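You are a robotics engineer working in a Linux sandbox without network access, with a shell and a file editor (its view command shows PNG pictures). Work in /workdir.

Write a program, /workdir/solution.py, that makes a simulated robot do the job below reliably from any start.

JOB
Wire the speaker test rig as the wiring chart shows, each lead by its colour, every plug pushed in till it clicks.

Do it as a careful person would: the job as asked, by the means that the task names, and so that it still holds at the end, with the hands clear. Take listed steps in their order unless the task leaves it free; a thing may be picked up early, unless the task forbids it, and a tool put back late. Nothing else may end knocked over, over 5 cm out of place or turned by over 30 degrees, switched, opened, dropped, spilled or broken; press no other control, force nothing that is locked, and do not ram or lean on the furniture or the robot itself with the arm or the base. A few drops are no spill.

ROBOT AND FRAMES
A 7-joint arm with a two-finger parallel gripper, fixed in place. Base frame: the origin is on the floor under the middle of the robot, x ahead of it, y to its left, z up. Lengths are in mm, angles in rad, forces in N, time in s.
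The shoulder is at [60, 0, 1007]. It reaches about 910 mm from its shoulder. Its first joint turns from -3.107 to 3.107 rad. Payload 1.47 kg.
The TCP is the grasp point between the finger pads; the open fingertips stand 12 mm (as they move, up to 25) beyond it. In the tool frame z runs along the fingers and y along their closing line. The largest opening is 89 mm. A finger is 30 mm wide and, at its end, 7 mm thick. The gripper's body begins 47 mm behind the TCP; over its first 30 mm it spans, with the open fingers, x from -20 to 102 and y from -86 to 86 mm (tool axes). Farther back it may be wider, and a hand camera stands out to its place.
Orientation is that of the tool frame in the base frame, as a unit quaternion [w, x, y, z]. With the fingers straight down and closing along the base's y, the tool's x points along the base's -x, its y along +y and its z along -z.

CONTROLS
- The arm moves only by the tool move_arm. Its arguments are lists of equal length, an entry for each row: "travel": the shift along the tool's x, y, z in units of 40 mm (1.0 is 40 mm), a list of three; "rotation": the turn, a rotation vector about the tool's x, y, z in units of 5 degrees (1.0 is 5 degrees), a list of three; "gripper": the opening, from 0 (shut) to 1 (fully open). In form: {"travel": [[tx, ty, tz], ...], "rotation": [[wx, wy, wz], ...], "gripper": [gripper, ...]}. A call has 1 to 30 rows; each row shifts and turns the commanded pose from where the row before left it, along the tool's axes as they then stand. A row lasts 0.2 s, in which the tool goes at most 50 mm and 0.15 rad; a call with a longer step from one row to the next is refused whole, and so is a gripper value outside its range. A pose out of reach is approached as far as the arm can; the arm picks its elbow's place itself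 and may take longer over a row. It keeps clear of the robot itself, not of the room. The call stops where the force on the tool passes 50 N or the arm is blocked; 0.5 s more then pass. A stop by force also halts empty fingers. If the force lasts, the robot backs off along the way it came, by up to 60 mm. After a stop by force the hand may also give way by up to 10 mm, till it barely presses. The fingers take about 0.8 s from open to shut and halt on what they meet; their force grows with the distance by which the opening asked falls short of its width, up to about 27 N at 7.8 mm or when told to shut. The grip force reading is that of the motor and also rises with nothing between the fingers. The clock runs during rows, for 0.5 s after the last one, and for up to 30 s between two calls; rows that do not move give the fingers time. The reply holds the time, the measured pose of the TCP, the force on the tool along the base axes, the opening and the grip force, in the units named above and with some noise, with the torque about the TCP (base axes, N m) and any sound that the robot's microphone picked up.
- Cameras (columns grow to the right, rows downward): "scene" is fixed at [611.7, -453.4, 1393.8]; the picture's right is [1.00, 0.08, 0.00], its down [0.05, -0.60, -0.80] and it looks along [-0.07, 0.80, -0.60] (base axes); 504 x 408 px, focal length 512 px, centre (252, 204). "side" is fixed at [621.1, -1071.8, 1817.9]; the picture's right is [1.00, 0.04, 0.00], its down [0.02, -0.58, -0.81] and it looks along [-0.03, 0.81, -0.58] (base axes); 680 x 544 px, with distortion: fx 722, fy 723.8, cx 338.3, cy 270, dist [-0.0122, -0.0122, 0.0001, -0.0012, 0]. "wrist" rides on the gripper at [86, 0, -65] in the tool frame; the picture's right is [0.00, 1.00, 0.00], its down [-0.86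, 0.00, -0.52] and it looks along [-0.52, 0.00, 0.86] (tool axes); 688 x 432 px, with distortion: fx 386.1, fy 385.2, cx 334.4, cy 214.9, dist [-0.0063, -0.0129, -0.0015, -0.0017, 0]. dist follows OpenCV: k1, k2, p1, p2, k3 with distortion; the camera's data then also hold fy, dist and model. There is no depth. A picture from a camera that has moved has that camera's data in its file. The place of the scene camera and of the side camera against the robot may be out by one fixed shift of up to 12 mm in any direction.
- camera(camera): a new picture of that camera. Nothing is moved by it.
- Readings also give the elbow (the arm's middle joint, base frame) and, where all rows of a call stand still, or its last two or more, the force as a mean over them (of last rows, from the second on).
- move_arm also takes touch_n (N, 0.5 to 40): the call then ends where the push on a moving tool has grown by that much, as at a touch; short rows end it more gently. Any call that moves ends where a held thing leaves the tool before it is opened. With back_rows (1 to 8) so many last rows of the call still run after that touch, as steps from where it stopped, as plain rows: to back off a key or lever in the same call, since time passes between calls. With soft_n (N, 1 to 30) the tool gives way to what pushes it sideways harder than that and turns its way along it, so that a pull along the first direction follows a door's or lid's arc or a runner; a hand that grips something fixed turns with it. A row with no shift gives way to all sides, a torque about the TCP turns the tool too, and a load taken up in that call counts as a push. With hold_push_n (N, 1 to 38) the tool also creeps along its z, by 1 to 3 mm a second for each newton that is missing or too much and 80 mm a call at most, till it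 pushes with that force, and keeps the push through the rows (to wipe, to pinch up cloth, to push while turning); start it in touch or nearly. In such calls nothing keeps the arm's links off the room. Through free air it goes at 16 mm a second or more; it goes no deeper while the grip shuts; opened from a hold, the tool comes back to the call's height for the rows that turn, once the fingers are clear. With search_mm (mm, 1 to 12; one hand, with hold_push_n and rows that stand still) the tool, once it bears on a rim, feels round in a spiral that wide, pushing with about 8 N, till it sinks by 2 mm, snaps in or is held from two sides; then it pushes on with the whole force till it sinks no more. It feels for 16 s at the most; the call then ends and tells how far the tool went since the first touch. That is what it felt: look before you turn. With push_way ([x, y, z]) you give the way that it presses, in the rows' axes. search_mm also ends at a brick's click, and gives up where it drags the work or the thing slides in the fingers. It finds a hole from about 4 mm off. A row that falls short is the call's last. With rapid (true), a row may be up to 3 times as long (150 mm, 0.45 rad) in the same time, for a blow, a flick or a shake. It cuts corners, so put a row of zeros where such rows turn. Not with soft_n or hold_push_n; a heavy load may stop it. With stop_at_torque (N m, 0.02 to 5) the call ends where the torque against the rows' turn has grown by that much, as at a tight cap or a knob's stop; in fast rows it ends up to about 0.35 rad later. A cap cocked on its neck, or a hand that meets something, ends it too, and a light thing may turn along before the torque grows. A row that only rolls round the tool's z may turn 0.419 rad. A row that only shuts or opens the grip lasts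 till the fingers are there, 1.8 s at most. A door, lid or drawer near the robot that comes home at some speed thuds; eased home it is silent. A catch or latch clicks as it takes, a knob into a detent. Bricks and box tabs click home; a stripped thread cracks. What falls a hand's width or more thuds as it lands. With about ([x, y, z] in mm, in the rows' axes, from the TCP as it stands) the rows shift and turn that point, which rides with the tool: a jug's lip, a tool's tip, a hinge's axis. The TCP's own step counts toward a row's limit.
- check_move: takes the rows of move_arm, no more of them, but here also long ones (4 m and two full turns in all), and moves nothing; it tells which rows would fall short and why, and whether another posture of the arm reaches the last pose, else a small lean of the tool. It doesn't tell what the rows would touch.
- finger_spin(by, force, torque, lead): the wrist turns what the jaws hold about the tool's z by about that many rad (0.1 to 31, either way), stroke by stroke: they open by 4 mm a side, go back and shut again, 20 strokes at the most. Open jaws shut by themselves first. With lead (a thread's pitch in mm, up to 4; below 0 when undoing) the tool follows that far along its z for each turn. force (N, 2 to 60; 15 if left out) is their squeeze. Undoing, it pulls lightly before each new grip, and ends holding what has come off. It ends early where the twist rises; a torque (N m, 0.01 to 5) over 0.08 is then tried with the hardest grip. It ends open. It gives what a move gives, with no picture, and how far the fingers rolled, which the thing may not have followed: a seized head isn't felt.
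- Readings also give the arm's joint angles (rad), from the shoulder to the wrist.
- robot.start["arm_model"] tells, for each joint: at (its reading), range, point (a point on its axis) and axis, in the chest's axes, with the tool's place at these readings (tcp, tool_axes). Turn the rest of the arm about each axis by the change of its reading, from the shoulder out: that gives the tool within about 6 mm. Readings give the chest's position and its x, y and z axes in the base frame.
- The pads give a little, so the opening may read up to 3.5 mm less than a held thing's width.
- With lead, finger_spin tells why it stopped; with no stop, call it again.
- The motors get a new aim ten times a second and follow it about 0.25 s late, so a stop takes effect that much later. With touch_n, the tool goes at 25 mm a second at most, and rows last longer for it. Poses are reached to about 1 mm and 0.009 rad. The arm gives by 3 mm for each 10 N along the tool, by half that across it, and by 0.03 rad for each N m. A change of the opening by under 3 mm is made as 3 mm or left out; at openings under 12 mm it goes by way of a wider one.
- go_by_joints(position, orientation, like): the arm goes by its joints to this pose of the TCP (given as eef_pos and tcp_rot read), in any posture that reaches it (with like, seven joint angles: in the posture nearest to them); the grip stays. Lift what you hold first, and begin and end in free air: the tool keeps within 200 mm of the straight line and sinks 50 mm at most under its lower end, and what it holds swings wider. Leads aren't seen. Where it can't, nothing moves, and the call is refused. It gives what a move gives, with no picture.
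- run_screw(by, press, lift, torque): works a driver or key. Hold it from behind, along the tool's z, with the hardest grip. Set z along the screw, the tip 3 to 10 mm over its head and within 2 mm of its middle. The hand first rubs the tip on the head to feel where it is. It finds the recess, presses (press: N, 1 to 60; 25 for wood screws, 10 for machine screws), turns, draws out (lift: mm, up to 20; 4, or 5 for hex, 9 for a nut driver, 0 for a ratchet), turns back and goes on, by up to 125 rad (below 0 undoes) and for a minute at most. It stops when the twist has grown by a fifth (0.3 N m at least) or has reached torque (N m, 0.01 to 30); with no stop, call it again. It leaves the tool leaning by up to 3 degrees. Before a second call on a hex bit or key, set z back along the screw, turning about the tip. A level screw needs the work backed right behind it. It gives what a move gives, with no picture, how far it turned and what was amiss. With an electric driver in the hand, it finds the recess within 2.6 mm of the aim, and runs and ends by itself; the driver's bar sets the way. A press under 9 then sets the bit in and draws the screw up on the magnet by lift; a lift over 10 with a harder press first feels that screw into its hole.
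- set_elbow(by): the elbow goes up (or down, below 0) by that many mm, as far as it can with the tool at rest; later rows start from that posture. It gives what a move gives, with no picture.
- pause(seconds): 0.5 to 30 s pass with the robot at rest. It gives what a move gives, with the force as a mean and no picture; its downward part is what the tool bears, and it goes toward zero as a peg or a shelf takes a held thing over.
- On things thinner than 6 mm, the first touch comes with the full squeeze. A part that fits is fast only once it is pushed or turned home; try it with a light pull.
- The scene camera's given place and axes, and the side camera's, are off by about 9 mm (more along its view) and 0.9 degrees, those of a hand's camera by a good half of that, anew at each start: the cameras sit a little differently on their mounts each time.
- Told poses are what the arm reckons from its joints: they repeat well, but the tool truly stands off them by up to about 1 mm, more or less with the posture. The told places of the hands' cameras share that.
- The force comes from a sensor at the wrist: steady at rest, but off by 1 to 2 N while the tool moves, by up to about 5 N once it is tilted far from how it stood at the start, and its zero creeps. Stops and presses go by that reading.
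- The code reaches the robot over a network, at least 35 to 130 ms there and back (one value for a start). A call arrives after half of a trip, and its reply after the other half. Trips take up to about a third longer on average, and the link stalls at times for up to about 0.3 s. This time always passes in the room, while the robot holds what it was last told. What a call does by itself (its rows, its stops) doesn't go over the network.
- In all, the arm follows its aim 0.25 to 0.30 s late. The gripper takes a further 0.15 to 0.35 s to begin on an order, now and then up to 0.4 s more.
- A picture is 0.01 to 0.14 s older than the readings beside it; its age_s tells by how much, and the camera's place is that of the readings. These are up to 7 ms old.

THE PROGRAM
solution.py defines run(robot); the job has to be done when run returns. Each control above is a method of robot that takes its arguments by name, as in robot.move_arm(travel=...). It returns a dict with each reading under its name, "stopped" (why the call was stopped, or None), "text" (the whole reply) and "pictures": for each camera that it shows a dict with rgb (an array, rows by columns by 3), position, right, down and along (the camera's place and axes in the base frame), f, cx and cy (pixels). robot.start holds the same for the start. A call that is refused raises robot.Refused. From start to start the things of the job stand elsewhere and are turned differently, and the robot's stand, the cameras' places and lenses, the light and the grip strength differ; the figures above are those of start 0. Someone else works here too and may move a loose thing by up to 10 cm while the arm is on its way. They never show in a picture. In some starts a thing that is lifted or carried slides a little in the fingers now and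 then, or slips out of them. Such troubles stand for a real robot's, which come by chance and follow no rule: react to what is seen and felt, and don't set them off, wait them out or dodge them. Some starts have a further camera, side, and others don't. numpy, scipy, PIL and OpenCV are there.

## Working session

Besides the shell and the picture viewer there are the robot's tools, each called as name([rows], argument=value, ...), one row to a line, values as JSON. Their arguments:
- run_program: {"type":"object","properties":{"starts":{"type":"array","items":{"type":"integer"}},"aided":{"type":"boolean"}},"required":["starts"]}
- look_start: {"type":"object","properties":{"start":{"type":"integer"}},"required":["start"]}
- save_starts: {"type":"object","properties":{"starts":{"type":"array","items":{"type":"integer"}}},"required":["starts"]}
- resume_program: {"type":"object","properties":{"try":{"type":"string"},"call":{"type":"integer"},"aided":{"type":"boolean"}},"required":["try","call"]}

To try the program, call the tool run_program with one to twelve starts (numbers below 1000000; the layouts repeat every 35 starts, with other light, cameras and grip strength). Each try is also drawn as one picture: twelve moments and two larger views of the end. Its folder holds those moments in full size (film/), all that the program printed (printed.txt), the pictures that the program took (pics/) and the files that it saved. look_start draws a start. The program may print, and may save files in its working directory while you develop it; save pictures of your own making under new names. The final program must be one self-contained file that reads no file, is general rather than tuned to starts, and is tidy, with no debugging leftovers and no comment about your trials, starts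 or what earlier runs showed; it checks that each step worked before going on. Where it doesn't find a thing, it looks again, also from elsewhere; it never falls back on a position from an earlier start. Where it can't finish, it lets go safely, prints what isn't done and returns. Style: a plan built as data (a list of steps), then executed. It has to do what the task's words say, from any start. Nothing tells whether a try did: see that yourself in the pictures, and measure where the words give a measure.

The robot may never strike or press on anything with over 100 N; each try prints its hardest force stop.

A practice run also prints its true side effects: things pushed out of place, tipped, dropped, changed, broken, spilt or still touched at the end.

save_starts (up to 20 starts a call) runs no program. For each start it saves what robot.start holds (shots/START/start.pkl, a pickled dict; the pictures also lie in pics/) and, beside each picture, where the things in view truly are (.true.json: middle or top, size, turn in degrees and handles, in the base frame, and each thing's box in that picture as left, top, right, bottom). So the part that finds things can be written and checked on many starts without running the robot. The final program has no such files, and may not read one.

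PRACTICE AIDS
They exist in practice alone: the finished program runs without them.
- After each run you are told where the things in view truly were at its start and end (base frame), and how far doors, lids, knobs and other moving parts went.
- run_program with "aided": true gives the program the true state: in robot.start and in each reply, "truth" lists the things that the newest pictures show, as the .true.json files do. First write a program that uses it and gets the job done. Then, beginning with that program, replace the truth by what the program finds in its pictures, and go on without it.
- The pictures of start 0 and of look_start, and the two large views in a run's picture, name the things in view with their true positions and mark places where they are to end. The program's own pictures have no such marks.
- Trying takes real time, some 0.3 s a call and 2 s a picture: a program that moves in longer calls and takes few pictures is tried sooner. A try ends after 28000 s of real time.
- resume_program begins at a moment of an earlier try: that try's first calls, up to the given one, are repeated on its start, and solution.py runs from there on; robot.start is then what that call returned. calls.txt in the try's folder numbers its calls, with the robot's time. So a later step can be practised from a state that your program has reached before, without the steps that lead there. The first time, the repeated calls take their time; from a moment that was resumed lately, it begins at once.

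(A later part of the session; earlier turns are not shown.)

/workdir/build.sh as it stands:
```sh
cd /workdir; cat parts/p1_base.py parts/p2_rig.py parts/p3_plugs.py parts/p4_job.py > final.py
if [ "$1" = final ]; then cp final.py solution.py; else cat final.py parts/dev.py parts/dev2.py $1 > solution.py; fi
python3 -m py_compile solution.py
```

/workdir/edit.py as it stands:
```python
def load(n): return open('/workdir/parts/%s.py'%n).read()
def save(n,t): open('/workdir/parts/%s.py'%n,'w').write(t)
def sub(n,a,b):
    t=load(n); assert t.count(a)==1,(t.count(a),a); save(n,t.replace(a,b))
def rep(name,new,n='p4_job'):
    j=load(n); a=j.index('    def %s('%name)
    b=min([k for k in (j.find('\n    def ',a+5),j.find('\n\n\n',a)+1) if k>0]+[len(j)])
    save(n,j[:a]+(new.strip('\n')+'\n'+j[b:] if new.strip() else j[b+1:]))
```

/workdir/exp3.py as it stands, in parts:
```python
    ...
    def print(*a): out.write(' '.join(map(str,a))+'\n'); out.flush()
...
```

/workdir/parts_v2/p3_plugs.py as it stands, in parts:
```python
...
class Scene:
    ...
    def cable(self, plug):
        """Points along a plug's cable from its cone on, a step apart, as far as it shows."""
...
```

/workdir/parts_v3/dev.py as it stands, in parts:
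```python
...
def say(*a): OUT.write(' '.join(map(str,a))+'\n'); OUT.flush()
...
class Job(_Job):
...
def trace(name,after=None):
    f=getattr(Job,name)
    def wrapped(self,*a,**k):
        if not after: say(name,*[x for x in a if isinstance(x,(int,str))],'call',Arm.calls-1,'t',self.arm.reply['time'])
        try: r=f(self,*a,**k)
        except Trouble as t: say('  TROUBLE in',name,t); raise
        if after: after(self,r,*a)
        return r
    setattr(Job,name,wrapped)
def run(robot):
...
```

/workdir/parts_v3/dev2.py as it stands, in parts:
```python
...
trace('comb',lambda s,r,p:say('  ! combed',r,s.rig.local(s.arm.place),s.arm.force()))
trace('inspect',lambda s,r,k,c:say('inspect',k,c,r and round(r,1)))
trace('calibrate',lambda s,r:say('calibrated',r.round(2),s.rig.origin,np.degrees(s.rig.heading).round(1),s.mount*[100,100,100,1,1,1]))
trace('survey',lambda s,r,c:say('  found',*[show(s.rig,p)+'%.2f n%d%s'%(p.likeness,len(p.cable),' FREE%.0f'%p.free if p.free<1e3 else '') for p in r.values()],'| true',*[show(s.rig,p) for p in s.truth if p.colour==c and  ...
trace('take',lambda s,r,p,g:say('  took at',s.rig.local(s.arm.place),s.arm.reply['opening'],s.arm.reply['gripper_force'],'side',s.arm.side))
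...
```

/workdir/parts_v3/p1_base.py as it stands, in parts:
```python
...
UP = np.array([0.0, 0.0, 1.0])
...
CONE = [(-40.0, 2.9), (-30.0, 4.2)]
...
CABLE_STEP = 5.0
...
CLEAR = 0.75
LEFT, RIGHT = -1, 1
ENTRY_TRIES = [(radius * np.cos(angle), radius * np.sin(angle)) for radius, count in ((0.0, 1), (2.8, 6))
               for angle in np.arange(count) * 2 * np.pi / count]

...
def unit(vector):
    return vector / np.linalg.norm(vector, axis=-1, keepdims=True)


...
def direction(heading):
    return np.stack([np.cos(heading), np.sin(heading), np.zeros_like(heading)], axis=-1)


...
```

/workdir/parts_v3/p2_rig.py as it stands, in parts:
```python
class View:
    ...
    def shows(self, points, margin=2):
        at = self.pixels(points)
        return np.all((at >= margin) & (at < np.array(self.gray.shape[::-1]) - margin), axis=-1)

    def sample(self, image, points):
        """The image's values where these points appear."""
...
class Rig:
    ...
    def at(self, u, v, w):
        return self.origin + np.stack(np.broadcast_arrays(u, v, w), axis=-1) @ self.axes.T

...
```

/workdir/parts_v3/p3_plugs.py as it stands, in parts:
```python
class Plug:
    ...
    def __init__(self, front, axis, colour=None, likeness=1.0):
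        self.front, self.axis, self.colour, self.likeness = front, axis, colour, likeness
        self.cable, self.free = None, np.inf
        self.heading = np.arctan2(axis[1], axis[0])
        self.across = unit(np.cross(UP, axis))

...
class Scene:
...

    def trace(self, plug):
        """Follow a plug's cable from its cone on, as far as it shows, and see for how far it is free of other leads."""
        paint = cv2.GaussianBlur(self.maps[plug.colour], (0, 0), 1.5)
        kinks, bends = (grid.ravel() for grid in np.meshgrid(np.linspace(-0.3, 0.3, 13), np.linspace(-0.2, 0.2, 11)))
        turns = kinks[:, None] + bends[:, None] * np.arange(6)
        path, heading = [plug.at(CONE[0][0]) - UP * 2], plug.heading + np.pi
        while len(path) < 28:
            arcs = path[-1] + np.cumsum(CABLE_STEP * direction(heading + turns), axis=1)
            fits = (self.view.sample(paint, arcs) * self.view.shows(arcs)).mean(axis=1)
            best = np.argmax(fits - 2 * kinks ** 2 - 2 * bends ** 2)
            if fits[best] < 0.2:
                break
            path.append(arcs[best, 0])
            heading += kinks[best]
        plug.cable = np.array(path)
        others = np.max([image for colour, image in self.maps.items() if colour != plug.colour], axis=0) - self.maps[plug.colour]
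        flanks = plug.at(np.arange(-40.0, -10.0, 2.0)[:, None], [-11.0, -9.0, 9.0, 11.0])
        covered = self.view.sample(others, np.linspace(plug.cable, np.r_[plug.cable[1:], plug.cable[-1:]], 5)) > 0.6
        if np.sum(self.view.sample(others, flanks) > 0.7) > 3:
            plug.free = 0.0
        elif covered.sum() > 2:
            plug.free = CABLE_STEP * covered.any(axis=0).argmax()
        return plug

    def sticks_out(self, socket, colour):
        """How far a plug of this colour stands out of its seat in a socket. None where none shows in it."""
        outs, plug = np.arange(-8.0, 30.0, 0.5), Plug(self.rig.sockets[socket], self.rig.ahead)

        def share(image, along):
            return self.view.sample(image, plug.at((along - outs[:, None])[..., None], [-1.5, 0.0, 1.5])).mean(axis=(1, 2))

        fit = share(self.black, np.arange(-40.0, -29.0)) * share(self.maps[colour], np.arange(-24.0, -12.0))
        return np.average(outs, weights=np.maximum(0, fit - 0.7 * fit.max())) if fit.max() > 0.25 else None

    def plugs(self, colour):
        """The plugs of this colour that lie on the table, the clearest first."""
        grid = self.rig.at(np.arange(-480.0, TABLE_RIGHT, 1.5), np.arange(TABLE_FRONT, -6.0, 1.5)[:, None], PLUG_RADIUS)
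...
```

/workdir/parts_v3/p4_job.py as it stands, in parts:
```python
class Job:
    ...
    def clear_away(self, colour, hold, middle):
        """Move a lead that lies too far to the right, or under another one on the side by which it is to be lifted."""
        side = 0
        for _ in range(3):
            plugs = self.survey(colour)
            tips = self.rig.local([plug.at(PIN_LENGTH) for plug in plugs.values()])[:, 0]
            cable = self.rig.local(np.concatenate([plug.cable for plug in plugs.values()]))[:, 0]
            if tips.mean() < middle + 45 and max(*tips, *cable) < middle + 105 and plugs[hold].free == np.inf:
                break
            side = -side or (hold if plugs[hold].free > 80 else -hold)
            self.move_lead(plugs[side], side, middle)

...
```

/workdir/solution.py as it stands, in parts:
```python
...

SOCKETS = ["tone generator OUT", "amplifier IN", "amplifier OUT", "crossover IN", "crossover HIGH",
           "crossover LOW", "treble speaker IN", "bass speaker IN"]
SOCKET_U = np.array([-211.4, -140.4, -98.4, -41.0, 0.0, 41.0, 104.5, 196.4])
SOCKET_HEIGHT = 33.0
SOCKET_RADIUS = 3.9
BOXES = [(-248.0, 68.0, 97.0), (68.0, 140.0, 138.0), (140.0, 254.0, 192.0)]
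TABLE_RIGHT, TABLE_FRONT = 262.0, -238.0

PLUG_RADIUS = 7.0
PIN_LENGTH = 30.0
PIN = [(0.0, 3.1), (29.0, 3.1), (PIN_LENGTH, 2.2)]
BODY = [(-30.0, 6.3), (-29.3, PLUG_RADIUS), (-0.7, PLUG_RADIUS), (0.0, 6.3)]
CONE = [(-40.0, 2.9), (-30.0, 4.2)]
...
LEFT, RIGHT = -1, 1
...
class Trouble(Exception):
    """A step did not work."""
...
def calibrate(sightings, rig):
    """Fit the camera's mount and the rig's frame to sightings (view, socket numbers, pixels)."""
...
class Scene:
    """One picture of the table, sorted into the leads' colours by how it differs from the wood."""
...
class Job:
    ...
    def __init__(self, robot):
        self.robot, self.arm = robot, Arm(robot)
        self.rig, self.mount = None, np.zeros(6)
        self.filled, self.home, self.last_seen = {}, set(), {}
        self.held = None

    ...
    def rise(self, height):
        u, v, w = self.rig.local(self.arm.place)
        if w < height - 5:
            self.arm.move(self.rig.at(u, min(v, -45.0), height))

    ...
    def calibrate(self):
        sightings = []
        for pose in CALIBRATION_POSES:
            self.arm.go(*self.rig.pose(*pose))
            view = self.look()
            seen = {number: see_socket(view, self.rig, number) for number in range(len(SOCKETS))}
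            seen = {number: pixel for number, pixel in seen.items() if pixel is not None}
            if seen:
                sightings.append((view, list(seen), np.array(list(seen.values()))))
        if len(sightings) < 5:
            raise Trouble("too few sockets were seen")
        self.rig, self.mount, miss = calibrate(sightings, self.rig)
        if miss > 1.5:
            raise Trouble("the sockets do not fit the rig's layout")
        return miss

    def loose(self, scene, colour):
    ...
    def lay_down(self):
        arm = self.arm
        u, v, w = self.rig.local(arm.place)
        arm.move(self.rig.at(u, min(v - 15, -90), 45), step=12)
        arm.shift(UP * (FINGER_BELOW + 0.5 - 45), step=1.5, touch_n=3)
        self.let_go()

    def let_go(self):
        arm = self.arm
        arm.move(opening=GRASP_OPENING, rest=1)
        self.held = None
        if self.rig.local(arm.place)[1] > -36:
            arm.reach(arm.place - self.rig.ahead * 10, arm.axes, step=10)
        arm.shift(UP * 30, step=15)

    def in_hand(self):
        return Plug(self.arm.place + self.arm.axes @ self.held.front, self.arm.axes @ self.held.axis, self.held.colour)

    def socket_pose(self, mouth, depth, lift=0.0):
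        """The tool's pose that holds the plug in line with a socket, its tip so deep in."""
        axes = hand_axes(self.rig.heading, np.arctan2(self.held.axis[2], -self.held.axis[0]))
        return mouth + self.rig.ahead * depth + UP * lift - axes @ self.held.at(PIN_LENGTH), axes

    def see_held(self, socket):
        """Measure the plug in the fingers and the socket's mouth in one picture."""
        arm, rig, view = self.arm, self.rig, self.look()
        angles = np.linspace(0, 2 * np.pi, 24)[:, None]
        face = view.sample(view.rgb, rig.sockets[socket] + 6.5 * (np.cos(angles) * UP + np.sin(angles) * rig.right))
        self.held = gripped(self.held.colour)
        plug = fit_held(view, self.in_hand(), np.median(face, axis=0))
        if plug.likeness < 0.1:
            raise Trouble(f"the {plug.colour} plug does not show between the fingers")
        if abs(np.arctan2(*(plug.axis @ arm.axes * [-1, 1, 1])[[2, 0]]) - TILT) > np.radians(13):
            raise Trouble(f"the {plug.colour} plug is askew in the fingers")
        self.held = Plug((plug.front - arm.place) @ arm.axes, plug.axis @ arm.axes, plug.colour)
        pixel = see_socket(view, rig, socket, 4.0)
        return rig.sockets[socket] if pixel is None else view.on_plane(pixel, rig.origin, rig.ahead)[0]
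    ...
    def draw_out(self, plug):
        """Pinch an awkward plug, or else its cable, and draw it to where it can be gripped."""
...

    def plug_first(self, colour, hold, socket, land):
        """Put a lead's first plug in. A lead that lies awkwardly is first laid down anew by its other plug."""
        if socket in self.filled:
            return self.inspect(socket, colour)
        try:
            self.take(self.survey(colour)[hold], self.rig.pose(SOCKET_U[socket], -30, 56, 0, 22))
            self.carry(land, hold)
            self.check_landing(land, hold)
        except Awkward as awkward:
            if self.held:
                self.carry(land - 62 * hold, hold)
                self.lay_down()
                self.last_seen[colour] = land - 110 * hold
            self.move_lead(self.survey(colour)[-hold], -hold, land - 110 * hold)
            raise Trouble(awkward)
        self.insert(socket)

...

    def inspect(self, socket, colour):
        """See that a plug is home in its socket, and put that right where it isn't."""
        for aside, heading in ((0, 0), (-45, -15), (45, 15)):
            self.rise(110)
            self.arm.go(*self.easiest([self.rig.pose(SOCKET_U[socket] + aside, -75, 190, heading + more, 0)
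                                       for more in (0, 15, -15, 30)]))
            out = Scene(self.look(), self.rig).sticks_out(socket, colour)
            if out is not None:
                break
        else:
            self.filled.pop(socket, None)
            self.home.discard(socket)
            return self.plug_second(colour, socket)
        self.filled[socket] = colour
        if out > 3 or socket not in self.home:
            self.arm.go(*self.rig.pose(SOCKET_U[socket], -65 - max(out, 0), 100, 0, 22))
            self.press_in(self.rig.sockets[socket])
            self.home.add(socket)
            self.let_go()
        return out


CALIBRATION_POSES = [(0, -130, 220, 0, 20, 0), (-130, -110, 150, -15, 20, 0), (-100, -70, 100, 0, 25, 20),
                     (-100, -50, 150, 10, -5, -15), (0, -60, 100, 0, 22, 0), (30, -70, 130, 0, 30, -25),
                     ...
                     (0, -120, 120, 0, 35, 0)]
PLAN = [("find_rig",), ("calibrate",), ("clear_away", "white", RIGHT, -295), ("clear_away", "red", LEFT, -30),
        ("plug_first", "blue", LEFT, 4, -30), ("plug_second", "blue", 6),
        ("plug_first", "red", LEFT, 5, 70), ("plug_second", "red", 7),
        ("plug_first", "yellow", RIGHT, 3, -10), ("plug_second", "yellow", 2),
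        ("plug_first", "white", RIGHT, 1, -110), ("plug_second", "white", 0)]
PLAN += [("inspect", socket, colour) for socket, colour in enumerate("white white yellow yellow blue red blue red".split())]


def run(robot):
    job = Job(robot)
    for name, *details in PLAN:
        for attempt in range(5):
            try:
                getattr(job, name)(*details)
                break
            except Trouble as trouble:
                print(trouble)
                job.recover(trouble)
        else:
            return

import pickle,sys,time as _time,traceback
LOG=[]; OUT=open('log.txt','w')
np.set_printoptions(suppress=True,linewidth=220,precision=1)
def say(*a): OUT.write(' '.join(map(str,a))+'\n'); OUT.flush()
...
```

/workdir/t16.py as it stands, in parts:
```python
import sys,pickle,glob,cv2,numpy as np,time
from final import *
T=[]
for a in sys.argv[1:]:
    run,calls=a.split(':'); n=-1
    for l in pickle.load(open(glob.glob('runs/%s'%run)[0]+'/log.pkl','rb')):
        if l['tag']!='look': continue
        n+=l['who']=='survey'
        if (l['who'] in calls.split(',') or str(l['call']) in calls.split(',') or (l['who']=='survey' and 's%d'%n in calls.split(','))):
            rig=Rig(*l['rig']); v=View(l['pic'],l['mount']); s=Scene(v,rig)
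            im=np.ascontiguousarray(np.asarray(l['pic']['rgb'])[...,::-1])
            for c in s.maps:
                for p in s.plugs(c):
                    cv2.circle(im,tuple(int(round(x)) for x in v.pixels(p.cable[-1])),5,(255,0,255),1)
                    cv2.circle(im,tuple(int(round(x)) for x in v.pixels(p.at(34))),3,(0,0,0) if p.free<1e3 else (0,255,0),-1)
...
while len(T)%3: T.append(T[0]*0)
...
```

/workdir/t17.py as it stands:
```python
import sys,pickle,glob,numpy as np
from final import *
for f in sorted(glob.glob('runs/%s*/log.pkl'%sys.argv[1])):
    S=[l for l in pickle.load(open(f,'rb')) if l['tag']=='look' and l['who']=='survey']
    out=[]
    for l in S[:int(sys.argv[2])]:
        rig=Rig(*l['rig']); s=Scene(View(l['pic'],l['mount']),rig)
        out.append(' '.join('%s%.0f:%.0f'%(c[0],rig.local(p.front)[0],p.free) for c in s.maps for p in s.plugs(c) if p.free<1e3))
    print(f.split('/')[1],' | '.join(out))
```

View /workdir/tmp/a.png

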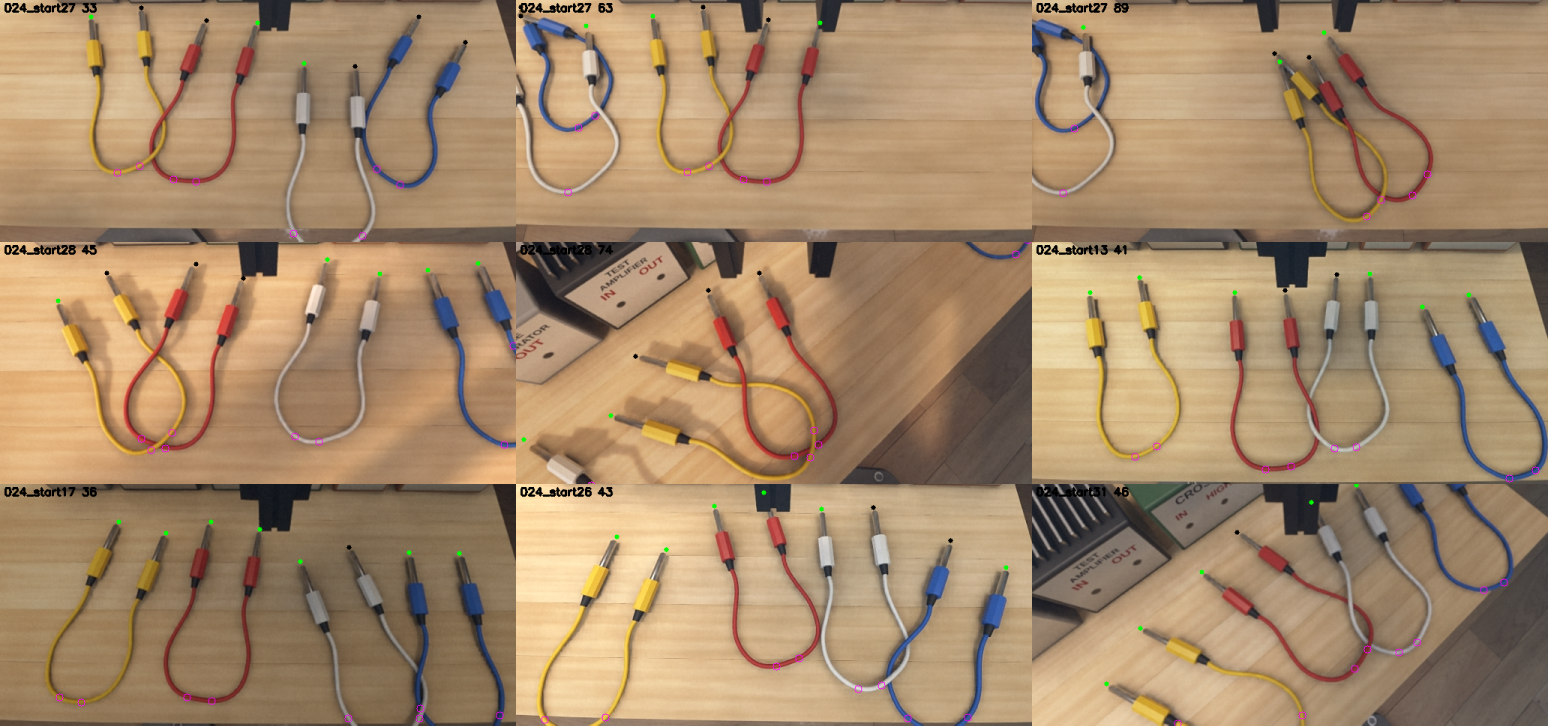

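```bash
cd /workdir && python3 t16.py 024_start4:s0,s1,s2 024_start7:s0,s1,s2 024_start21:s0 024_start22:s0 024_start29:s0
```

```text
(no output)
```

View /workdir/tmp/a.png

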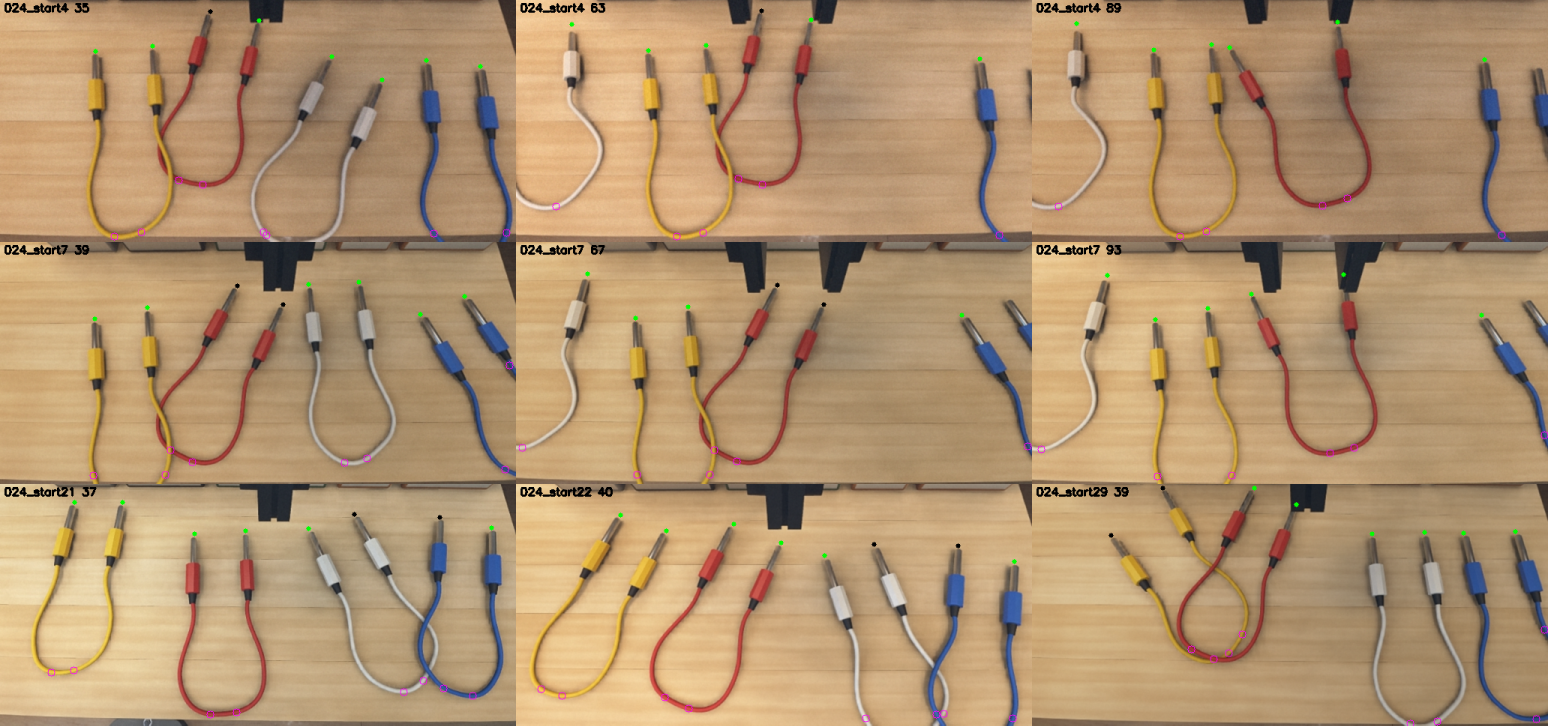

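```bash
cd /workdir && cat > e.py <<'EOF'
from edit import *
sub('p3_plugs','''        self.cable, self.free = None, np.inf
''','''        self.cable, self.burden = None, FREE
''')
sub('p1_base','''LEFT, RIGHT = -1, 1
''','''LEFT, RIGHT = -1, 1
FREE, LINKED, PINNED = range(3)
''')
rep('trace','''
    def trace(self, plug):
        """Follow a plug's cable from its cone on, as far as it shows."""
        paint = cv2.GaussianBlur(self.maps[plug.colour], (0, 0), 1.5)
        kinks, bends = (grid.ravel() for grid in np.meshgrid(np.linspace(-0.3, 0.3, 13), np.linspace(-0.2, 0.2, 11)))
        turns = kinks[:, None] + bends[:, None] * np.arange(6)
        path, heading = [plug.at(CONE[0][0]) - UP * 2], plug.heading + np.pi
        while len(path) < 28:
            arcs = path[-1] + np.cumsum(CABLE_STEP * direction(heading + turns), axis=1)
            fits = (self.view.sample(paint, arcs) * self.view.shows(arcs)).mean(axis=1)
            best = np.argmax(fits - 2 * kinks ** 2 - 2 * bends ** 2)
            if fits[best] < 0.2:
                break
            path.append(arcs[best, 0])
            heading += kinks[best]
        plug.cable = np.array(path)
        plug.burden = self.burden(plug)
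        return plug

    def burden(self, plug):
        """PINNED where another lead lies against a plug or on its cable, LINKED where the cable first runs over it."""
        others = np.max([image for colour, image in self.maps.items() if colour != plug.colour], axis=0)
        others -= cv2.dilate(self.maps[plug.colour], np.ones((3, 3)))
        flanks = plug.at(np.arange(-40.0, -10.0, 2.0)[:, None], [-11.0, -9.0, 9.0, 11.0])
        if np.sum(self.view.sample(others, flanks) > 0.7) > 3:
            return PINNED
        if len(plug.cable) < 2:
            return FREE
        path = np.linspace(plug.cable[:-1], plug.cable[1:], 5)
        across = unit(np.cross(UP, np.diff(plug.cable, axis=0)))
        left, covered, right = (self.view.sample(others, path + aside * across) > 0.5 for aside in (4.5, 0.0, -4.5))
        if covered.sum() < 2:
            return FREE
        before = max(0, covered.any(axis=0).argmax() - 1)
        return LINKED if left[:, :before].any() and right[:, :before].any() else PINNED
''','p3_plugs')
sub('p4_job',"plugs[hold].free == np.inf","plugs[hold].burden == FREE")
sub('p4_job',"(hold if plugs[hold].free > 80 else -hold)","(-hold if plugs[hold].burden == PINNED else hold)")
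t=open('parts/dev2.py').read().replace("' FREE%.0f'%p.free if p.free<1e3 else ''","' FREE%d'%p.burden if p.burden else ''"); open('parts/dev2.py','w').write(t)
for f in('t16.py','t17.py'):
    t=open(f).read().replace('p.free<1e3','p.burden').replace('p.free','p.burden'); open(f,'w').write(t)
EOF
python3 e.py && sh build.sh && python3 t17.py 024 2; python3 t17.py 022 2
```

```text
024_start13 r-4:1 w42:2 | 
024_start17 w95:2 | 
024_start21 w102:2 | 
024_start22 b166:2 w100:2 | 
024_start26 b159:1 w101:2 | r-8:2
024_start27 r-79:1 b191:2 b146:1 y-138:2 w87:2 | r-80:1 b-325:2 y-138:2
024_start28 r-80:1 r-30:2 y-142:2 | r-82:1 r-31:2 y-143:2
024_start29 y-171:2 y-131:2 | y-172:2 y-131:2
024_start31 r1:2 b223:2 w66:1 | r66:2
024_start32 b167:2 | y-195:2
024_start4 r-66:2 | r-66:2
024_start7 r-50:2 | r-50:2
022_start1063 w41:2 | 
022_start1065  | 
022_start1067  | b185:2
022_start1068  | 
022_start1069  | 
022_start1073  | 
022_start1074  | 
022_start1075  | 
022_start1076 w101:2 | 
022_start1077 r-80:1 b146:2 y-139:2 w86:2 | y-139:2
022_start1078 y-142:2 | y-143:2
022_start1079 y-171:2 y-131:2 | y-172:2 y-131:2
```

```bash
cd /workdir && cat > e.py <<'EOF'
from edit import *
t=load('p4_job'); a=t.index('CALIBRATION_POSES = ')
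t=t[:a]+'''PLAN = [
    (Job.find_rig,),
    (Job.calibrate,),
    (Job.clear_away, "white", RIGHT, -295),
    (Job.clear_away, "red", LEFT, -30),
    (Job.plug_first, "blue", HIGH, LEFT, -30),
    (Job.plug_second, "blue", TREBLE),
    (Job.plug_first, "red", LOW, LEFT, 70),
    (Job.plug_second, "red", BASS),
    (Job.plug_first, "yellow", CROSSOVER_IN, RIGHT, -10),
    (Job.plug_second, "yellow", AMPLIFIER_OUT),
    (Job.plug_first, "white", AMPLIFIER_IN, RIGHT, -110),
    (Job.plug_second, "white", GENERATOR),
    *((Job.inspect, colour, socket) for socket, colour in CHART.items()),
]


def run(robot):
    job = Job(robot)
    for step, *details in PLAN:
        if not job.attempt(step, details) and not job.calibrated:
            break
    job.report()
'''
save('p4_job',t)
sub('p1_base','''SOCKETS = ["tone generator OUT", "amplifier IN", "amplifier OUT", "crossover IN", "crossover HIGH",
           "crossover LOW", "treble speaker IN", "bass speaker IN"]
''','''SOCKETS = ["tone generator OUT", "amplifier IN", "amplifier OUT", "crossover IN", "crossover HIGH",
           "crossover LOW", "treble speaker IN", "bass speaker IN"]
GENERATOR, AMPLIFIER_IN, AMPLIFIER_OUT, CROSSOVER_IN, HIGH, LOW, TREBLE, BASS = range(len(SOCKETS))
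CHART = {GENERATOR: "white", AMPLIFIER_IN: "white", AMPLIFIER_OUT: "yellow", CROSSOVER_IN: "yellow",
         HIGH: "blue", LOW: "red", TREBLE: "blue", BASS: "red"}
''')
sub('p1_base','''TABLE_RIGHT, TABLE_FRONT = 262.0, -238.0
''','''TABLE_RIGHT, TABLE_FRONT = 262.0, -238.0
CALIBRATION_POSES = [(0, -130, 220, 0, 20, 0), (-130, -110, 150, -15, 20, 0), (-100, -70, 100, 0, 25, 20),
                     (-100, -50, 150, 10, -5, -15), (0, -60, 100, 0, 22, 0), (30, -70, 130, 0, 30, -25),
                     (120, -80, 100, 0, 22, 0), (170, -110, 140, 40, 20, 0), (60, -110, 200, 0, 0, 20),
                     (0, -120, 120, 0, 35, 0)]
''')
sub('p1_base','''FREE, LINKED, PINNED = range(3)
''','''FREE, LINKED, PINNED = range(3)
ATTEMPTS = 5
''')
sub('p4_job','''        self.rig, self.mount = None, np.zeros(6)
''','''        self.rig, self.mount, self.calibrated = None, np.zeros(6), False
''')
sub('p4_job','''        self.rig, self.mount, miss = calibrate(sightings, self.rig)
        if miss > 1.5:
            raise Trouble("the sockets do not fit the rig's layout")
        return miss
''','''        rig, mount, miss = calibrate(sightings, self.rig)
        if miss > 1.5:
            raise Trouble("the sockets do not fit the rig's layout")
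        self.rig, self.mount, self.calibrated = rig, mount, True
''')
sub('p4_job','def plug_first(self, colour, hold, socket, land)','def plug_first(self, colour, socket, hold, land)')
t=load('p4_job').replace('self.inspect(socket, colour)','self.inspect(colour, socket)').replace('def inspect(self, socket, colour)','def inspect(self, colour, socket)'); save('p4_job',t)
rep('recover','')
sub('p4_job','''            self.let_go()
        return out
''','''            self.let_go()

    def recover(self, trouble):
        """After a step went wrong: put down what the fingers still hold, and shift a plug that lies awkwardly."""
        if self.held and self.arm.reply["opening"] > 2:
            self.lay_down()
        elif self.calibrated:
            self.let_go()
        if isinstance(trouble, Awkward):
            self.draw_out(trouble.plug)

    def attempt(self, step, details):
        """Carry out one step of the plan, anew where it goes wrong. Tells whether it worked."""
        for _ in range(ATTEMPTS):
            try:
                step(self, *details)
                return True
            except (Trouble, self.robot.Refused) as trouble:
                print(f"{step.__name__}: {trouble}")
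                self.recover(trouble)
        return False

    def report(self):
        if self.calibrated:
            self.rise(150)
        for socket, colour in CHART.items():
            if socket not in self.home:
                print(f"Not done: the {colour} lead is not home in {SOCKETS[socket]}.")
        if len(self.home) == len(CHART):
            print("All eight plugs are in as the chart shows.")
''')
t=open('parts/dev2.py').read()
t=t.replace("trace('inspect',lambda s,r,k,c:say('inspect',k,c,r and round(r,1)))","""_so=Scene.sticks_out
def so(s,k,c):
    r=_so(s,k,c); say('inspect',k,c,r and round(r,1)); return r
Scene.sticks_out=so""").replace("say('calibrated',r.round(2),","say('calibrated',")
t+="PLAN=[(getattr(Job,f.__name__),*a) for f,*a in PLAN]\n"
open('parts/dev2.py','w').write(t)
t=open('parts/dev.py').read().replace("    setattr(Job,name,wrapped)","    wrapped.__name__=name; setattr(Job,name,wrapped)"); open('parts/dev.py','w').write(t)
EOF
python3 e.py && sh build.sh && python3 -c "
import solution as s; print([p[0].__name__ for p in s.PLAN])"; rm -f log.txt
```

```text
['find_rig', 'calibrate', 'clear_away', 'clear_away', 'plug_first', 'plug_second', 'plug_first', 'plug_second', 'plug_first', 'plug_second', 'plug_first', 'plug_second', 'inspect', 'inspect', 'inspect', 'inspect', 'inspect', 'inspect', 'inspect', 'inspect']
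```

run_program(starts=[1054,1057,1080,1081,1082,1083,1084,1102,1106,1111,1112,1113])

```text
start 1054: the program ran to its end; ended at 620 s after 418 calls; force stops 0; side effects: none; picture: runs/025_start1054/film.png
truly, at the start (base frame, mm): white lead middle [475.0, 199.0, 743.0]; white plug middle [554.0, 251.0, 747.0], turned -73.0 degrees; white plug middle [570.0, 200.0, 747.0], turned -73.0 degrees; yellow lead middle [374.0, 314.0, 745.0]; yellow plug middle [404.0, 407.0, 747.0], turned -33.0 degrees; yellow plug middle [448.0, 370.0, 747.0], turned -35.0 degrees; blue lead middle [573.0, 89.0, 743.0]; blue plug middle [627.0, 167.0, 747.0], turned -51.0 degrees; blue plug middle [661.0, 125.0, 747.0], turned -51.0 degrees; red lead middle [446.0, 296.0, 743.0]; red plug middle [508.0, 369.0, 747.0], turned -56.0 degrees; red plug middle [537.0, 324.0, 747.0], turned -56.0 degrees; duster middle [406.0, 702.0, 759.0], its own corners [[500.0, 740.0, 741.0], [440.0, 640.0, 741.0], [331.0, 715.0, 748.0], [411.0, 778.0, 751.0]], 18% lying open
truly, at the end (base frame, mm): white lead middle [406.0, 419.0, 757.0]; white plug middle [442.0, 507.0, 774.0], turned -45.0 degrees; white plug middle [492.0, 457.0, 774.0], turned -45.0 degrees; yellow lead middle [480.0, 344.0, 757.0]; yellow plug middle [521.0, 427.0, 774.0], turned -45.0 degrees; yellow plug middle [562.0, 386.0, 774.0], turned -45.0 degrees; blue lead middle [567.0, 259.0, 757.0]; blue plug middle [590.0, 357.0, 774.0], turned -45.0 degrees; blue plug middle [665.0, 284.0, 774.0], turned -45.0 degrees; red lead middle [616.0, 217.0, 759.0]; red plug middle [619.0, 328.0, 774.0], turned -45.0 degrees; red plug middle [730.0, 219.0, 774.0], turned -45.0 degrees
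All eight plugs are in as the chart shows.

start 1057: the program ran to its end; ended at 655 s after 431 calls; force stops 0; side effects: none; picture: runs/025_start1057/film.png
truly, at the start (base frame, mm): white lead middle [594.0, 115.0, 743.0]; white plug middle [636.0, 201.0, 747.0], turned -42.0 degrees; white plug middle [676.0, 164.0, 747.0], turned -42.0 degrees; yellow lead middle [428.0, 237.0, 745.0]; yellow plug middle [455.0, 328.0, 747.0], turned -32.0 degrees; yellow plug middle [501.0, 300.0, 747.0], turned -34.0 degrees; blue lead middle [693.0, -6.0, 743.0]; blue plug middle [704.0, 88.0, 747.0], turned -23.0 degrees; blue plug middle [754.0, 67.0, 747.0], turned -23.0 degrees; red lead middle [495.0, 213.0, 743.0]; red plug middle [570.0, 270.0, 747.0], turned -70.0 degrees; red plug middle [589.0, 219.0, 747.0], turned -69.0 degrees; duster middle [477.0, 631.0, 759.0], its own corners [[571.0, 670.0, 741.0], [511.0, 570.0, 741.0], [402.0, 644.0, 748.0], [482.0, 707.0, 751.0]], 18% lying open
truly, at the end (base frame, mm): white lead middle [476.0, 348.0, 757.0]; white plug middle [511.0, 436.0, 774.0], turned -45.0 degrees; white plug middle [562.0, 385.0, 774.0], turned -45.0 degrees; yellow lead middle [550.0, 273.0, 758.0]; yellow plug middle [592.0, 356.0, 774.0], turned -45.0 degrees; yellow plug middle [633.0, 316.0, 774.0], turned -45.0 degrees; blue lead middle [638.0, 188.0, 757.0]; blue plug middle [661.0, 286.0, 774.0], turned -45.0 degrees; blue plug middle [736.0, 213.0, 774.0], turned -45.0 degrees; red lead middle [687.0, 146.0, 760.0]; red plug middle [691.0, 258.0, 774.0], turned -45.0 degrees; red plug middle [800.0, 147.0, 774.0], turned -45.0 degrees
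All eight plugs are in as the chart shows.

start 1080: the program ran to its end; ended at 560 s after 390 calls; force stops 0; side effects: none; picture: runs/025_start1080/film.png
truly, at the start (base frame, mm): white lead middle [518.0, 88.0, 743.0]; white plug middle [551.0, 177.0, 747.0], turned -37.0 degrees; white plug middle [594.0, 145.0, 747.0], turned -37.0 degrees; yellow lead middle [370.0, 283.0, 743.0]; yellow plug middle [418.0, 365.0, 747.0], turned -47.0 degrees; yellow plug middle [455.0, 326.0, 747.0], turned -47.0 degrees; blue lead middle [572.0, 20.0, 743.0]; blue plug middle [633.0, 93.0, 747.0], turned -56.0 degrees; blue plug middle [663.0, 48.0, 747.0], turned -56.0 degrees; red lead middle [444.0, 213.0, 743.0]; red plug middle [514.0, 278.0, 747.0], turned -63.0 degrees; red plug middle [538.0, 230.0, 747.0], turned -63.0 degrees
truly, at the end (base frame, mm): white lead middle [406.0, 347.0, 757.0]; white plug middle [441.0, 436.0, 774.0], turned -45.0 degrees; white plug middle [491.0, 385.0, 774.0], turned -45.0 degrees; yellow lead middle [480.0, 273.0, 757.0]; yellow plug middle [521.0, 356.0, 774.0], turned -45.0 degrees; yellow plug middle [561.0, 315.0, 774.0], turned -45.0 degrees; blue lead middle [567.0, 190.0, 756.0]; blue plug middle [591.0, 287.0, 774.0], turned -45.0 degrees; blue plug middle [665.0, 213.0, 774.0], turned -45.0 degrees; red lead middle [616.0, 146.0, 761.0]; red plug middle [620.0, 258.0, 774.0], turned -45.0 degrees; red plug middle [730.0, 148.0, 774.0], turned -45.0 degrees; wiring chart middle [741.0, 504.0, 873.0], turned -50.0 degrees
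All eight plugs are in as the chart shows.

start 1081: the program ran to its end; ended at 750 s after 482 calls; force stops 0; side effects: none; picture: runs/025_start1081/film.png
truly, at the start (base frame, mm): white lead middle [406.0, 89.0, 744.0]; white plug middle [475.0, 152.0, 747.0], turned -65.0 degrees; white plug middle [500.0, 105.0, 747.0], turned -64.0 degrees; yellow lead middle [293.0, 208.0, 743.0]; yellow plug middle [299.0, 303.0, 747.0], turned -20.0 degrees; yellow plug middle [350.0, 285.0, 747.0], turned -20.0 degrees; blue lead middle [470.0, 0.0, 743.0]; blue plug middle [539.0, 65.0, 747.0], turned -63.0 degrees; blue plug middle [564.0, 16.0, 747.0], turned -63.0 degrees; red lead middle [374.0, 150.0, 745.0]; red plug middle [401.0, 241.0, 747.0], turned -32.0 degrees; red plug middle [447.0, 212.0, 747.0], turned -33.0 degrees
truly, at the end (base frame, mm): white lead middle [301.0, 311.0, 757.0]; white plug middle [335.0, 401.0, 774.0], turned -45.0 degrees; white plug middle [385.0, 350.0, 774.0], turned -45.0 degrees; yellow lead middle [373.0, 238.0, 759.0]; yellow plug middle [415.0, 321.0, 774.0], turned -45.0 degrees; yellow plug middle [455.0, 280.0, 774.0], turned -45.0 degrees; blue lead middle [460.0, 153.0, 757.0]; blue plug middle [485.0, 251.0, 774.0], turned -45.0 degrees; blue plug middle [558.0, 177.0, 774.0], turned -45.0 degrees; red lead middle [509.0, 110.0, 763.0]; red plug middle [623.0, 112.0, 774.0], turned 134.0 degrees; red plug middle [514.0, 223.0, 774.0], turned 135.0 degrees; wiring chart middle [617.0, 452.0, 873.0], turned -45.0 degrees
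All eight plugs are in as the chart shows.

start 1082: the program ran to its end; ended at 587 s after 381 calls; force stops 0; side effects: none; picture: runs/025_start1082/film.png
truly, at the start (base frame, mm): white lead middle [644.0, 99.0, 743.0]; white plug middle [645.0, 194.0, 747.0], turned -17.0 degrees; white plug middle [697.0, 178.0, 747.0], turned -17.0 degrees; yellow lead middle [403.0, 306.0, 743.0]; yellow plug middle [469.0, 375.0, 747.0], turned -61.0 degrees; yellow plug middle [496.0, 327.0, 747.0], turned -61.0 degrees; blue lead middle [655.0, 20.0, 744.0]; blue plug middle [710.0, 97.0, 747.0], turned -51.0 degrees; blue plug middle [743.0, 55.0, 747.0], turned -52.0 degrees; red lead middle [519.0, 171.0, 743.0]; red plug middle [556.0, 258.0, 747.0], turned -40.0 degrees; red plug middle [598.0, 223.0, 747.0], turned -40.0 degrees; duster middle [477.0, 631.0, 759.0], its own corners [[571.0, 670.0, 741.0], [511.0, 570.0, 741.0], [402.0, 644.0, 748.0], [482.0, 707.0, 751.0]], 18% lying open
truly, at the end (base frame, mm): white lead middle [476.0, 348.0, 757.0]; white plug middle [512.0, 436.0, 774.0], turned -45.0 degrees; white plug middle [562.0, 385.0, 774.0], turned -45.0 degrees; yellow lead middle [549.0, 273.0, 759.0]; yellow plug middle [592.0, 357.0, 774.0], turned -45.0 degrees; yellow plug middle [632.0, 315.0, 774.0], turned -45.0 degrees; blue lead middle [637.0, 189.0, 756.0]; blue plug middle [661.0, 286.0, 774.0], turned -45.0 degrees; blue plug middle [735.0, 212.0, 774.0], turned -45.0 degrees; red lead middle [686.0, 145.0, 761.0]; red plug middle [690.0, 257.0, 774.0], turned -45.0 degrees; red plug middle [800.0, 148.0, 774.0], turned -45.0 degrees
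All eight plugs are in as the chart shows.

start 1083: the program ran to its end; ended at 598 s after 402 calls; force stops 0; side effects: none; picture: runs/025_start1083/film.png
truly, at the start (base frame, mm): white lead middle [618.0, 96.0, 743.0]; white plug middle [649.0, 186.0, 747.0], turned -35.0 degrees; white plug middle [693.0, 155.0, 747.0], turned -35.0 degrees; yellow lead middle [413.0, 317.0, 743.0]; yellow plug middle [496.0, 364.0, 747.0], turned -77.0 degrees; yellow plug middle [508.0, 311.0, 747.0], turned -77.0 degrees; blue lead middle [642.0, 8.0, 743.0]; blue plug middle [688.0, 90.0, 747.0], turned -46.0 degrees; blue plug middle [726.0, 52.0, 747.0], turned -46.0 degrees; red lead middle [501.0, 171.0, 743.0]; red plug middle [558.0, 247.0, 747.0], turned -54.0 degrees; red plug middle [590.0, 203.0, 747.0], turned -54.0 degrees
truly, at the end (base frame, mm): white lead middle [476.0, 348.0, 757.0]; white plug middle [512.0, 436.0, 774.0], turned -45.0 degrees; white plug middle [562.0, 386.0, 774.0], turned -45.0 degrees; yellow lead middle [550.0, 273.0, 759.0]; yellow plug middle [592.0, 356.0, 774.0], turned -45.0 degrees; yellow plug middle [632.0, 315.0, 774.0], turned -45.0 degrees; blue lead middle [637.0, 189.0, 756.0]; blue plug middle [662.0, 287.0, 774.0], turned -45.0 degrees; blue plug middle [735.0, 213.0, 774.0], turned -45.0 degrees; red lead middle [687.0, 146.0, 760.0]; red plug middle [691.0, 258.0, 774.0], turned -45.0 degrees; red plug middle [801.0, 148.0, 774.0], turned -45.0 degrees; wiring chart middle [858.0, 490.0, 873.0], turned -61.0 degrees
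All eight plugs are in as the chart shows.

start 1084: the program ran to its end; ended at 565 s after 375 calls; force stops 0; side effects: none; picture: runs/025_start1084/film.png
truly, at the start (base frame, mm): white lead middle [577.0, 51.0, 743.0]; white plug middle [606.0, 141.0, 747.0], turned -33.0 degrees; white plug middle [648.0, 112.0, 747.0], turned -33.0 degrees; yellow lead middle [377.0, 258.0, 743.0]; yellow plug middle [438.0, 331.0, 747.0], turned -56.0 degrees; yellow plug middle [468.0, 286.0, 747.0], turned -56.0 degrees; blue lead middle [653.0, 9.0, 743.0]; blue plug middle [707.0, 88.0, 747.0], turned -49.0 degrees; blue plug middle [739.0, 45.0, 747.0], turned -50.0 degrees; red lead middle [483.0, 164.0, 743.0]; red plug middle [516.0, 253.0, 747.0], turned -37.0 degrees; red plug middle [559.0, 220.0, 747.0], turned -37.0 degrees
truly, at the end (base frame, mm): white lead middle [440.0, 313.0, 757.0]; white plug middle [476.0, 401.0, 774.0], turned -45.0 degrees; white plug middle [526.0, 350.0, 774.0], turned -45.0 degrees; yellow lead middle [515.0, 237.0, 757.0]; yellow plug middle [557.0, 321.0, 774.0], turned -45.0 degrees; yellow plug middle [597.0, 280.0, 774.0], turned -45.0 degrees; blue lead middle [602.0, 154.0, 756.0]; blue plug middle [627.0, 252.0, 774.0], turned -45.0 degrees; blue plug middle [700.0, 178.0, 774.0], turned -45.0 degrees; red lead middle [651.0, 111.0, 761.0]; red plug middle [656.0, 223.0, 774.0], turned -45.0 degrees; red plug middle [765.0, 112.0, 774.0], turned -46.0 degrees; wiring chart middle [819.0, 469.0, 873.0], turned -61.0 degrees
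All eight plugs are in as the chart shows.

start 1102: the program ran to its end; ended at 723 s after 458 calls; force stops 0; side effects: none; picture: runs/025_start1102/film.png
truly, at the start (base frame, mm): white lead middle [523.0, 5.0, 746.0]; white plug middle [539.0, 99.0, 747.0], turned -27.0 degrees; white plug middle [588.0, 74.0, 747.0], turned -25.0 degrees; yellow lead middle [354.0, 213.0, 743.0]; yellow plug middle [419.0, 283.0, 747.0], turned -59.0 degrees; yellow plug middle [447.0, 237.0, 747.0], turned -59.0 degrees; blue lead middle [573.0, -50.0, 744.0]; blue plug middle [617.0, 33.0, 747.0], turned -46.0 degrees; blue plug middle [656.0, -5.0, 747.0], turned -43.0 degrees; red lead middle [433.0, 135.0, 743.0]; red plug middle [490.0, 210.0, 747.0], turned -54.0 degrees; red plug middle [522.0, 166.0, 747.0], turned -54.0 degrees
truly, at the end (base frame, mm): white lead middle [409.0, 276.0, 757.0]; white plug middle [442.0, 366.0, 774.0], turned -44.0 degrees; white plug middle [491.0, 315.0, 774.0], turned -45.0 degrees; yellow lead middle [480.0, 202.0, 758.0]; yellow plug middle [521.0, 285.0, 774.0], turned -45.0 degrees; yellow plug middle [562.0, 245.0, 774.0], turned -45.0 degrees; blue lead middle [567.0, 119.0, 756.0]; blue plug middle [590.0, 215.0, 774.0], turned -45.0 degrees; blue plug middle [665.0, 142.0, 774.0], turned -45.0 degrees; red lead middle [616.0, 75.0, 760.0]; red plug middle [619.0, 186.0, 774.0], turned -45.0 degrees; red plug middle [730.0, 77.0, 774.0], turned -45.0 degrees; wiring chart middle [727.0, 429.0, 873.0], turned -58.0 degrees
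plug_first: the blue plug is out of reach
All eight plugs are in as the chart shows.

start 1106: the program ran to its end; ended at 626 s after 422 calls; force stops 0; side effects: none; picture: runs/025_start1106/film.png
truly, at the start (base frame, mm): white lead middle [628.0, -48.0, 743.0]; white plug middle [640.0, 47.0, 747.0], turned -24.0 degrees; white plug middle [688.0, 24.0, 747.0], turned -22.0 degrees; yellow lead middle [422.0, 176.0, 743.0]; yellow plug middle [468.0, 259.0, 747.0], turned -45.0 degrees; yellow plug middle [506.0, 221.0, 747.0], turned -45.0 degrees; blue lead middle [670.0, -97.0, 745.0]; blue plug middle [733.0, -27.0, 747.0], turned -58.0 degrees; blue plug middle [762.0, -73.0, 747.0], turned -58.0 degrees; red lead middle [500.0, 47.0, 743.0]; red plug middle [540.0, 134.0, 747.0], turned -41.0 degrees; red plug middle [580.0, 98.0, 747.0], turned -41.0 degrees
truly, at the end (base frame, mm): white lead middle [480.0, 204.0, 758.0]; white plug middle [511.0, 294.0, 774.0], turned -44.0 degrees; white plug middle [562.0, 245.0, 774.0], turned -45.0 degrees; yellow lead middle [551.0, 131.0, 757.0]; yellow plug middle [592.0, 215.0, 774.0], turned -45.0 degrees; yellow plug middle [633.0, 175.0, 774.0], turned -45.0 degrees; blue lead middle [638.0, 48.0, 756.0]; blue plug middle [662.0, 146.0, 774.0], turned -45.0 degrees; blue plug middle [736.0, 72.0, 774.0], turned -45.0 degrees; red lead middle [686.0, 4.0, 760.0]; red plug middle [690.0, 116.0, 774.0], turned -45.0 degrees; red plug middle [800.0, 6.0, 774.0], turned -45.0 degrees; wiring chart middle [812.0, 345.0, 873.0], turned -56.0 degrees
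All eight plugs are in as the chart shows.

start 1111: the program ran to its end; ended at 658 s after 427 calls; force stops 0; side effects: none; picture: runs/025_start1111/film.png
truly, at the start (base frame, mm): white lead middle [535.0, 119.0, 745.0]; white plug middle [575.0, 205.0, 747.0], turned -42.0 degrees; white plug middle [616.0, 168.0, 747.0], turned -42.0 degrees; yellow lead middle [331.0, 270.0, 743.0]; yellow plug middle [395.0, 340.0, 747.0], turned -59.0 degrees; yellow plug middle [423.0, 293.0, 747.0], turned -59.0 degrees; blue lead middle [553.0, 51.0, 744.0]; blue plug middle [632.0, 105.0, 747.0], turned -72.0 degrees; blue plug middle [648.0, 51.0, 747.0], turned -73.0 degrees; red lead middle [487.0, 189.0, 743.0]; red plug middle [505.0, 282.0, 747.0], turned -27.0 degrees; red plug middle [553.0, 257.0, 747.0], turned -28.0 degrees
truly, at the end (base frame, mm): white lead middle [407.0, 347.0, 757.0]; white plug middle [441.0, 436.0, 774.0], turned -45.0 degrees; white plug middle [491.0, 385.0, 774.0], turned -45.0 degrees; yellow lead middle [479.0, 273.0, 759.0]; yellow plug middle [522.0, 357.0, 774.0], turned -45.0 degrees; yellow plug middle [562.0, 316.0, 774.0], turned -45.0 degrees; blue lead middle [567.0, 189.0, 756.0]; blue plug middle [591.0, 287.0, 774.0], turned -45.0 degrees; blue plug middle [665.0, 213.0, 774.0], turned -45.0 degrees; red lead middle [615.0, 146.0, 761.0]; red plug middle [620.0, 258.0, 774.0], turned -45.0 degrees; red plug middle [730.0, 148.0, 774.0], turned -45.0 degrees; wiring chart middle [761.0, 441.0, 873.0], turned -44.0 degrees
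All eight plugs are in as the chart shows.

start 1112: the program ran to its end; ended at 759 s after 481 calls; force stops 0; side effects: none; picture: runs/025_start1112/film.png
truly, at the start (base frame, mm): white lead middle [519.0, -73.0, 743.0]; white plug middle [570.0, 7.0, 747.0], turned -49.0 degrees; white plug middle [605.0, -33.0, 747.0], turned -49.0 degrees; yellow lead middle [428.0, 116.0, 745.0]; yellow plug middle [453.0, 209.0, 747.0], turned -29.0 degrees; yellow plug middle [499.0, 178.0, 747.0], turned -32.0 degrees; blue lead middle [612.0, -83.0, 743.0]; blue plug middle [693.0, -27.0, 747.0], turned -80.0 degrees; blue plug middle [703.0, -81.0, 747.0], turned -80.0 degrees; red lead middle [469.0, 57.0, 744.0]; red plug middle [527.0, 127.0, 747.0], turned -60.0 degrees; red plug middle [565.0, 83.0, 747.0], turned -59.0 degrees; duster middle [442.0, 455.0, 759.0], its own corners [[535.0, 493.0, 741.0], [476.0, 393.0, 741.0], [366.0, 467.0, 748.0], [447.0, 530.0, 751.0]], 18% lying open
truly, at the end (base frame, mm): white lead middle [444.0, 169.0, 757.0]; white plug middle [477.0, 260.0, 774.0], turned -45.0 degrees; white plug middle [526.0, 209.0, 774.0], turned -45.0 degrees; yellow lead middle [520.0, 94.0, 756.0]; yellow plug middle [556.0, 179.0, 774.0], turned -45.0 degrees; yellow plug middle [598.0, 139.0, 774.0], turned -45.0 degrees; blue lead middle [608.0, 7.0, 757.0]; blue plug middle [627.0, 110.0, 774.0], turned -45.0 degrees; blue plug middle [700.0, 36.0, 774.0], turned -45.0 degrees; red lead middle [650.0, -29.0, 760.0]; red plug middle [655.0, 81.0, 774.0], turned -45.0 degrees; red plug middle [765.0, -29.0, 774.0], turned -45.0 degrees; wiring chart middle [878.0, 333.0, 873.0], turned -37.0 degrees
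plug_second: the red plug is askew in the fingers
plug_first: the yellow plug is out of reach
All eight plugs are in as the chart shows.

start 1113: the program ran to its end; ended at 785 s after 484 calls; force stops 0; side effects: none; picture: runs/025_start1113/film.png
truly, at the start (base frame, mm): white lead middle [452.0, 144.0, 743.0]; white plug middle [521.0, 209.0, 747.0], turned -63.0 degrees; white plug middle [545.0, 161.0, 747.0], turned -63.0 degrees; yellow lead middle [332.0, 256.0, 744.0]; yellow plug middle [323.0, 350.0, 747.0], turned -11.0 degrees; yellow plug middle [376.0, 341.0, 747.0], turned -11.0 degrees; blue lead middle [564.0, 25.0, 743.0]; blue plug middle [598.0, 114.0, 747.0], turned -37.0 degrees; blue plug middle [641.0, 81.0, 747.0], turned -37.0 degrees; red lead middle [353.0, 236.0, 744.0]; red plug middle [421.0, 304.0, 747.0], turned -61.0 degrees; red plug middle [445.0, 256.0, 747.0], turned -61.0 degrees
truly, at the end (base frame, mm): white lead middle [335.0, 349.0, 757.0]; white plug middle [370.0, 436.0, 774.0], turned -45.0 degrees; white plug middle [421.0, 386.0, 774.0], turned -45.0 degrees; yellow lead middle [412.0, 271.0, 757.0]; yellow plug middle [450.0, 356.0, 774.0], turned -45.0 degrees; yellow plug middle [491.0, 316.0, 774.0], turned -45.0 degrees; blue lead middle [496.0, 189.0, 756.0]; blue plug middle [520.0, 286.0, 774.0], turned -45.0 degrees; blue plug middle [593.0, 212.0, 774.0], turned -45.0 degrees; red lead middle [545.0, 146.0, 761.0]; red plug middle [549.0, 257.0, 774.0], turned -45.0 degrees; red plug middle [659.0, 148.0, 774.0], turned -45.0 degrees; wiring chart middle [697.0, 456.0, 873.0], turned -47.0 degrees
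All eight plugs are in as the chart shows.
```

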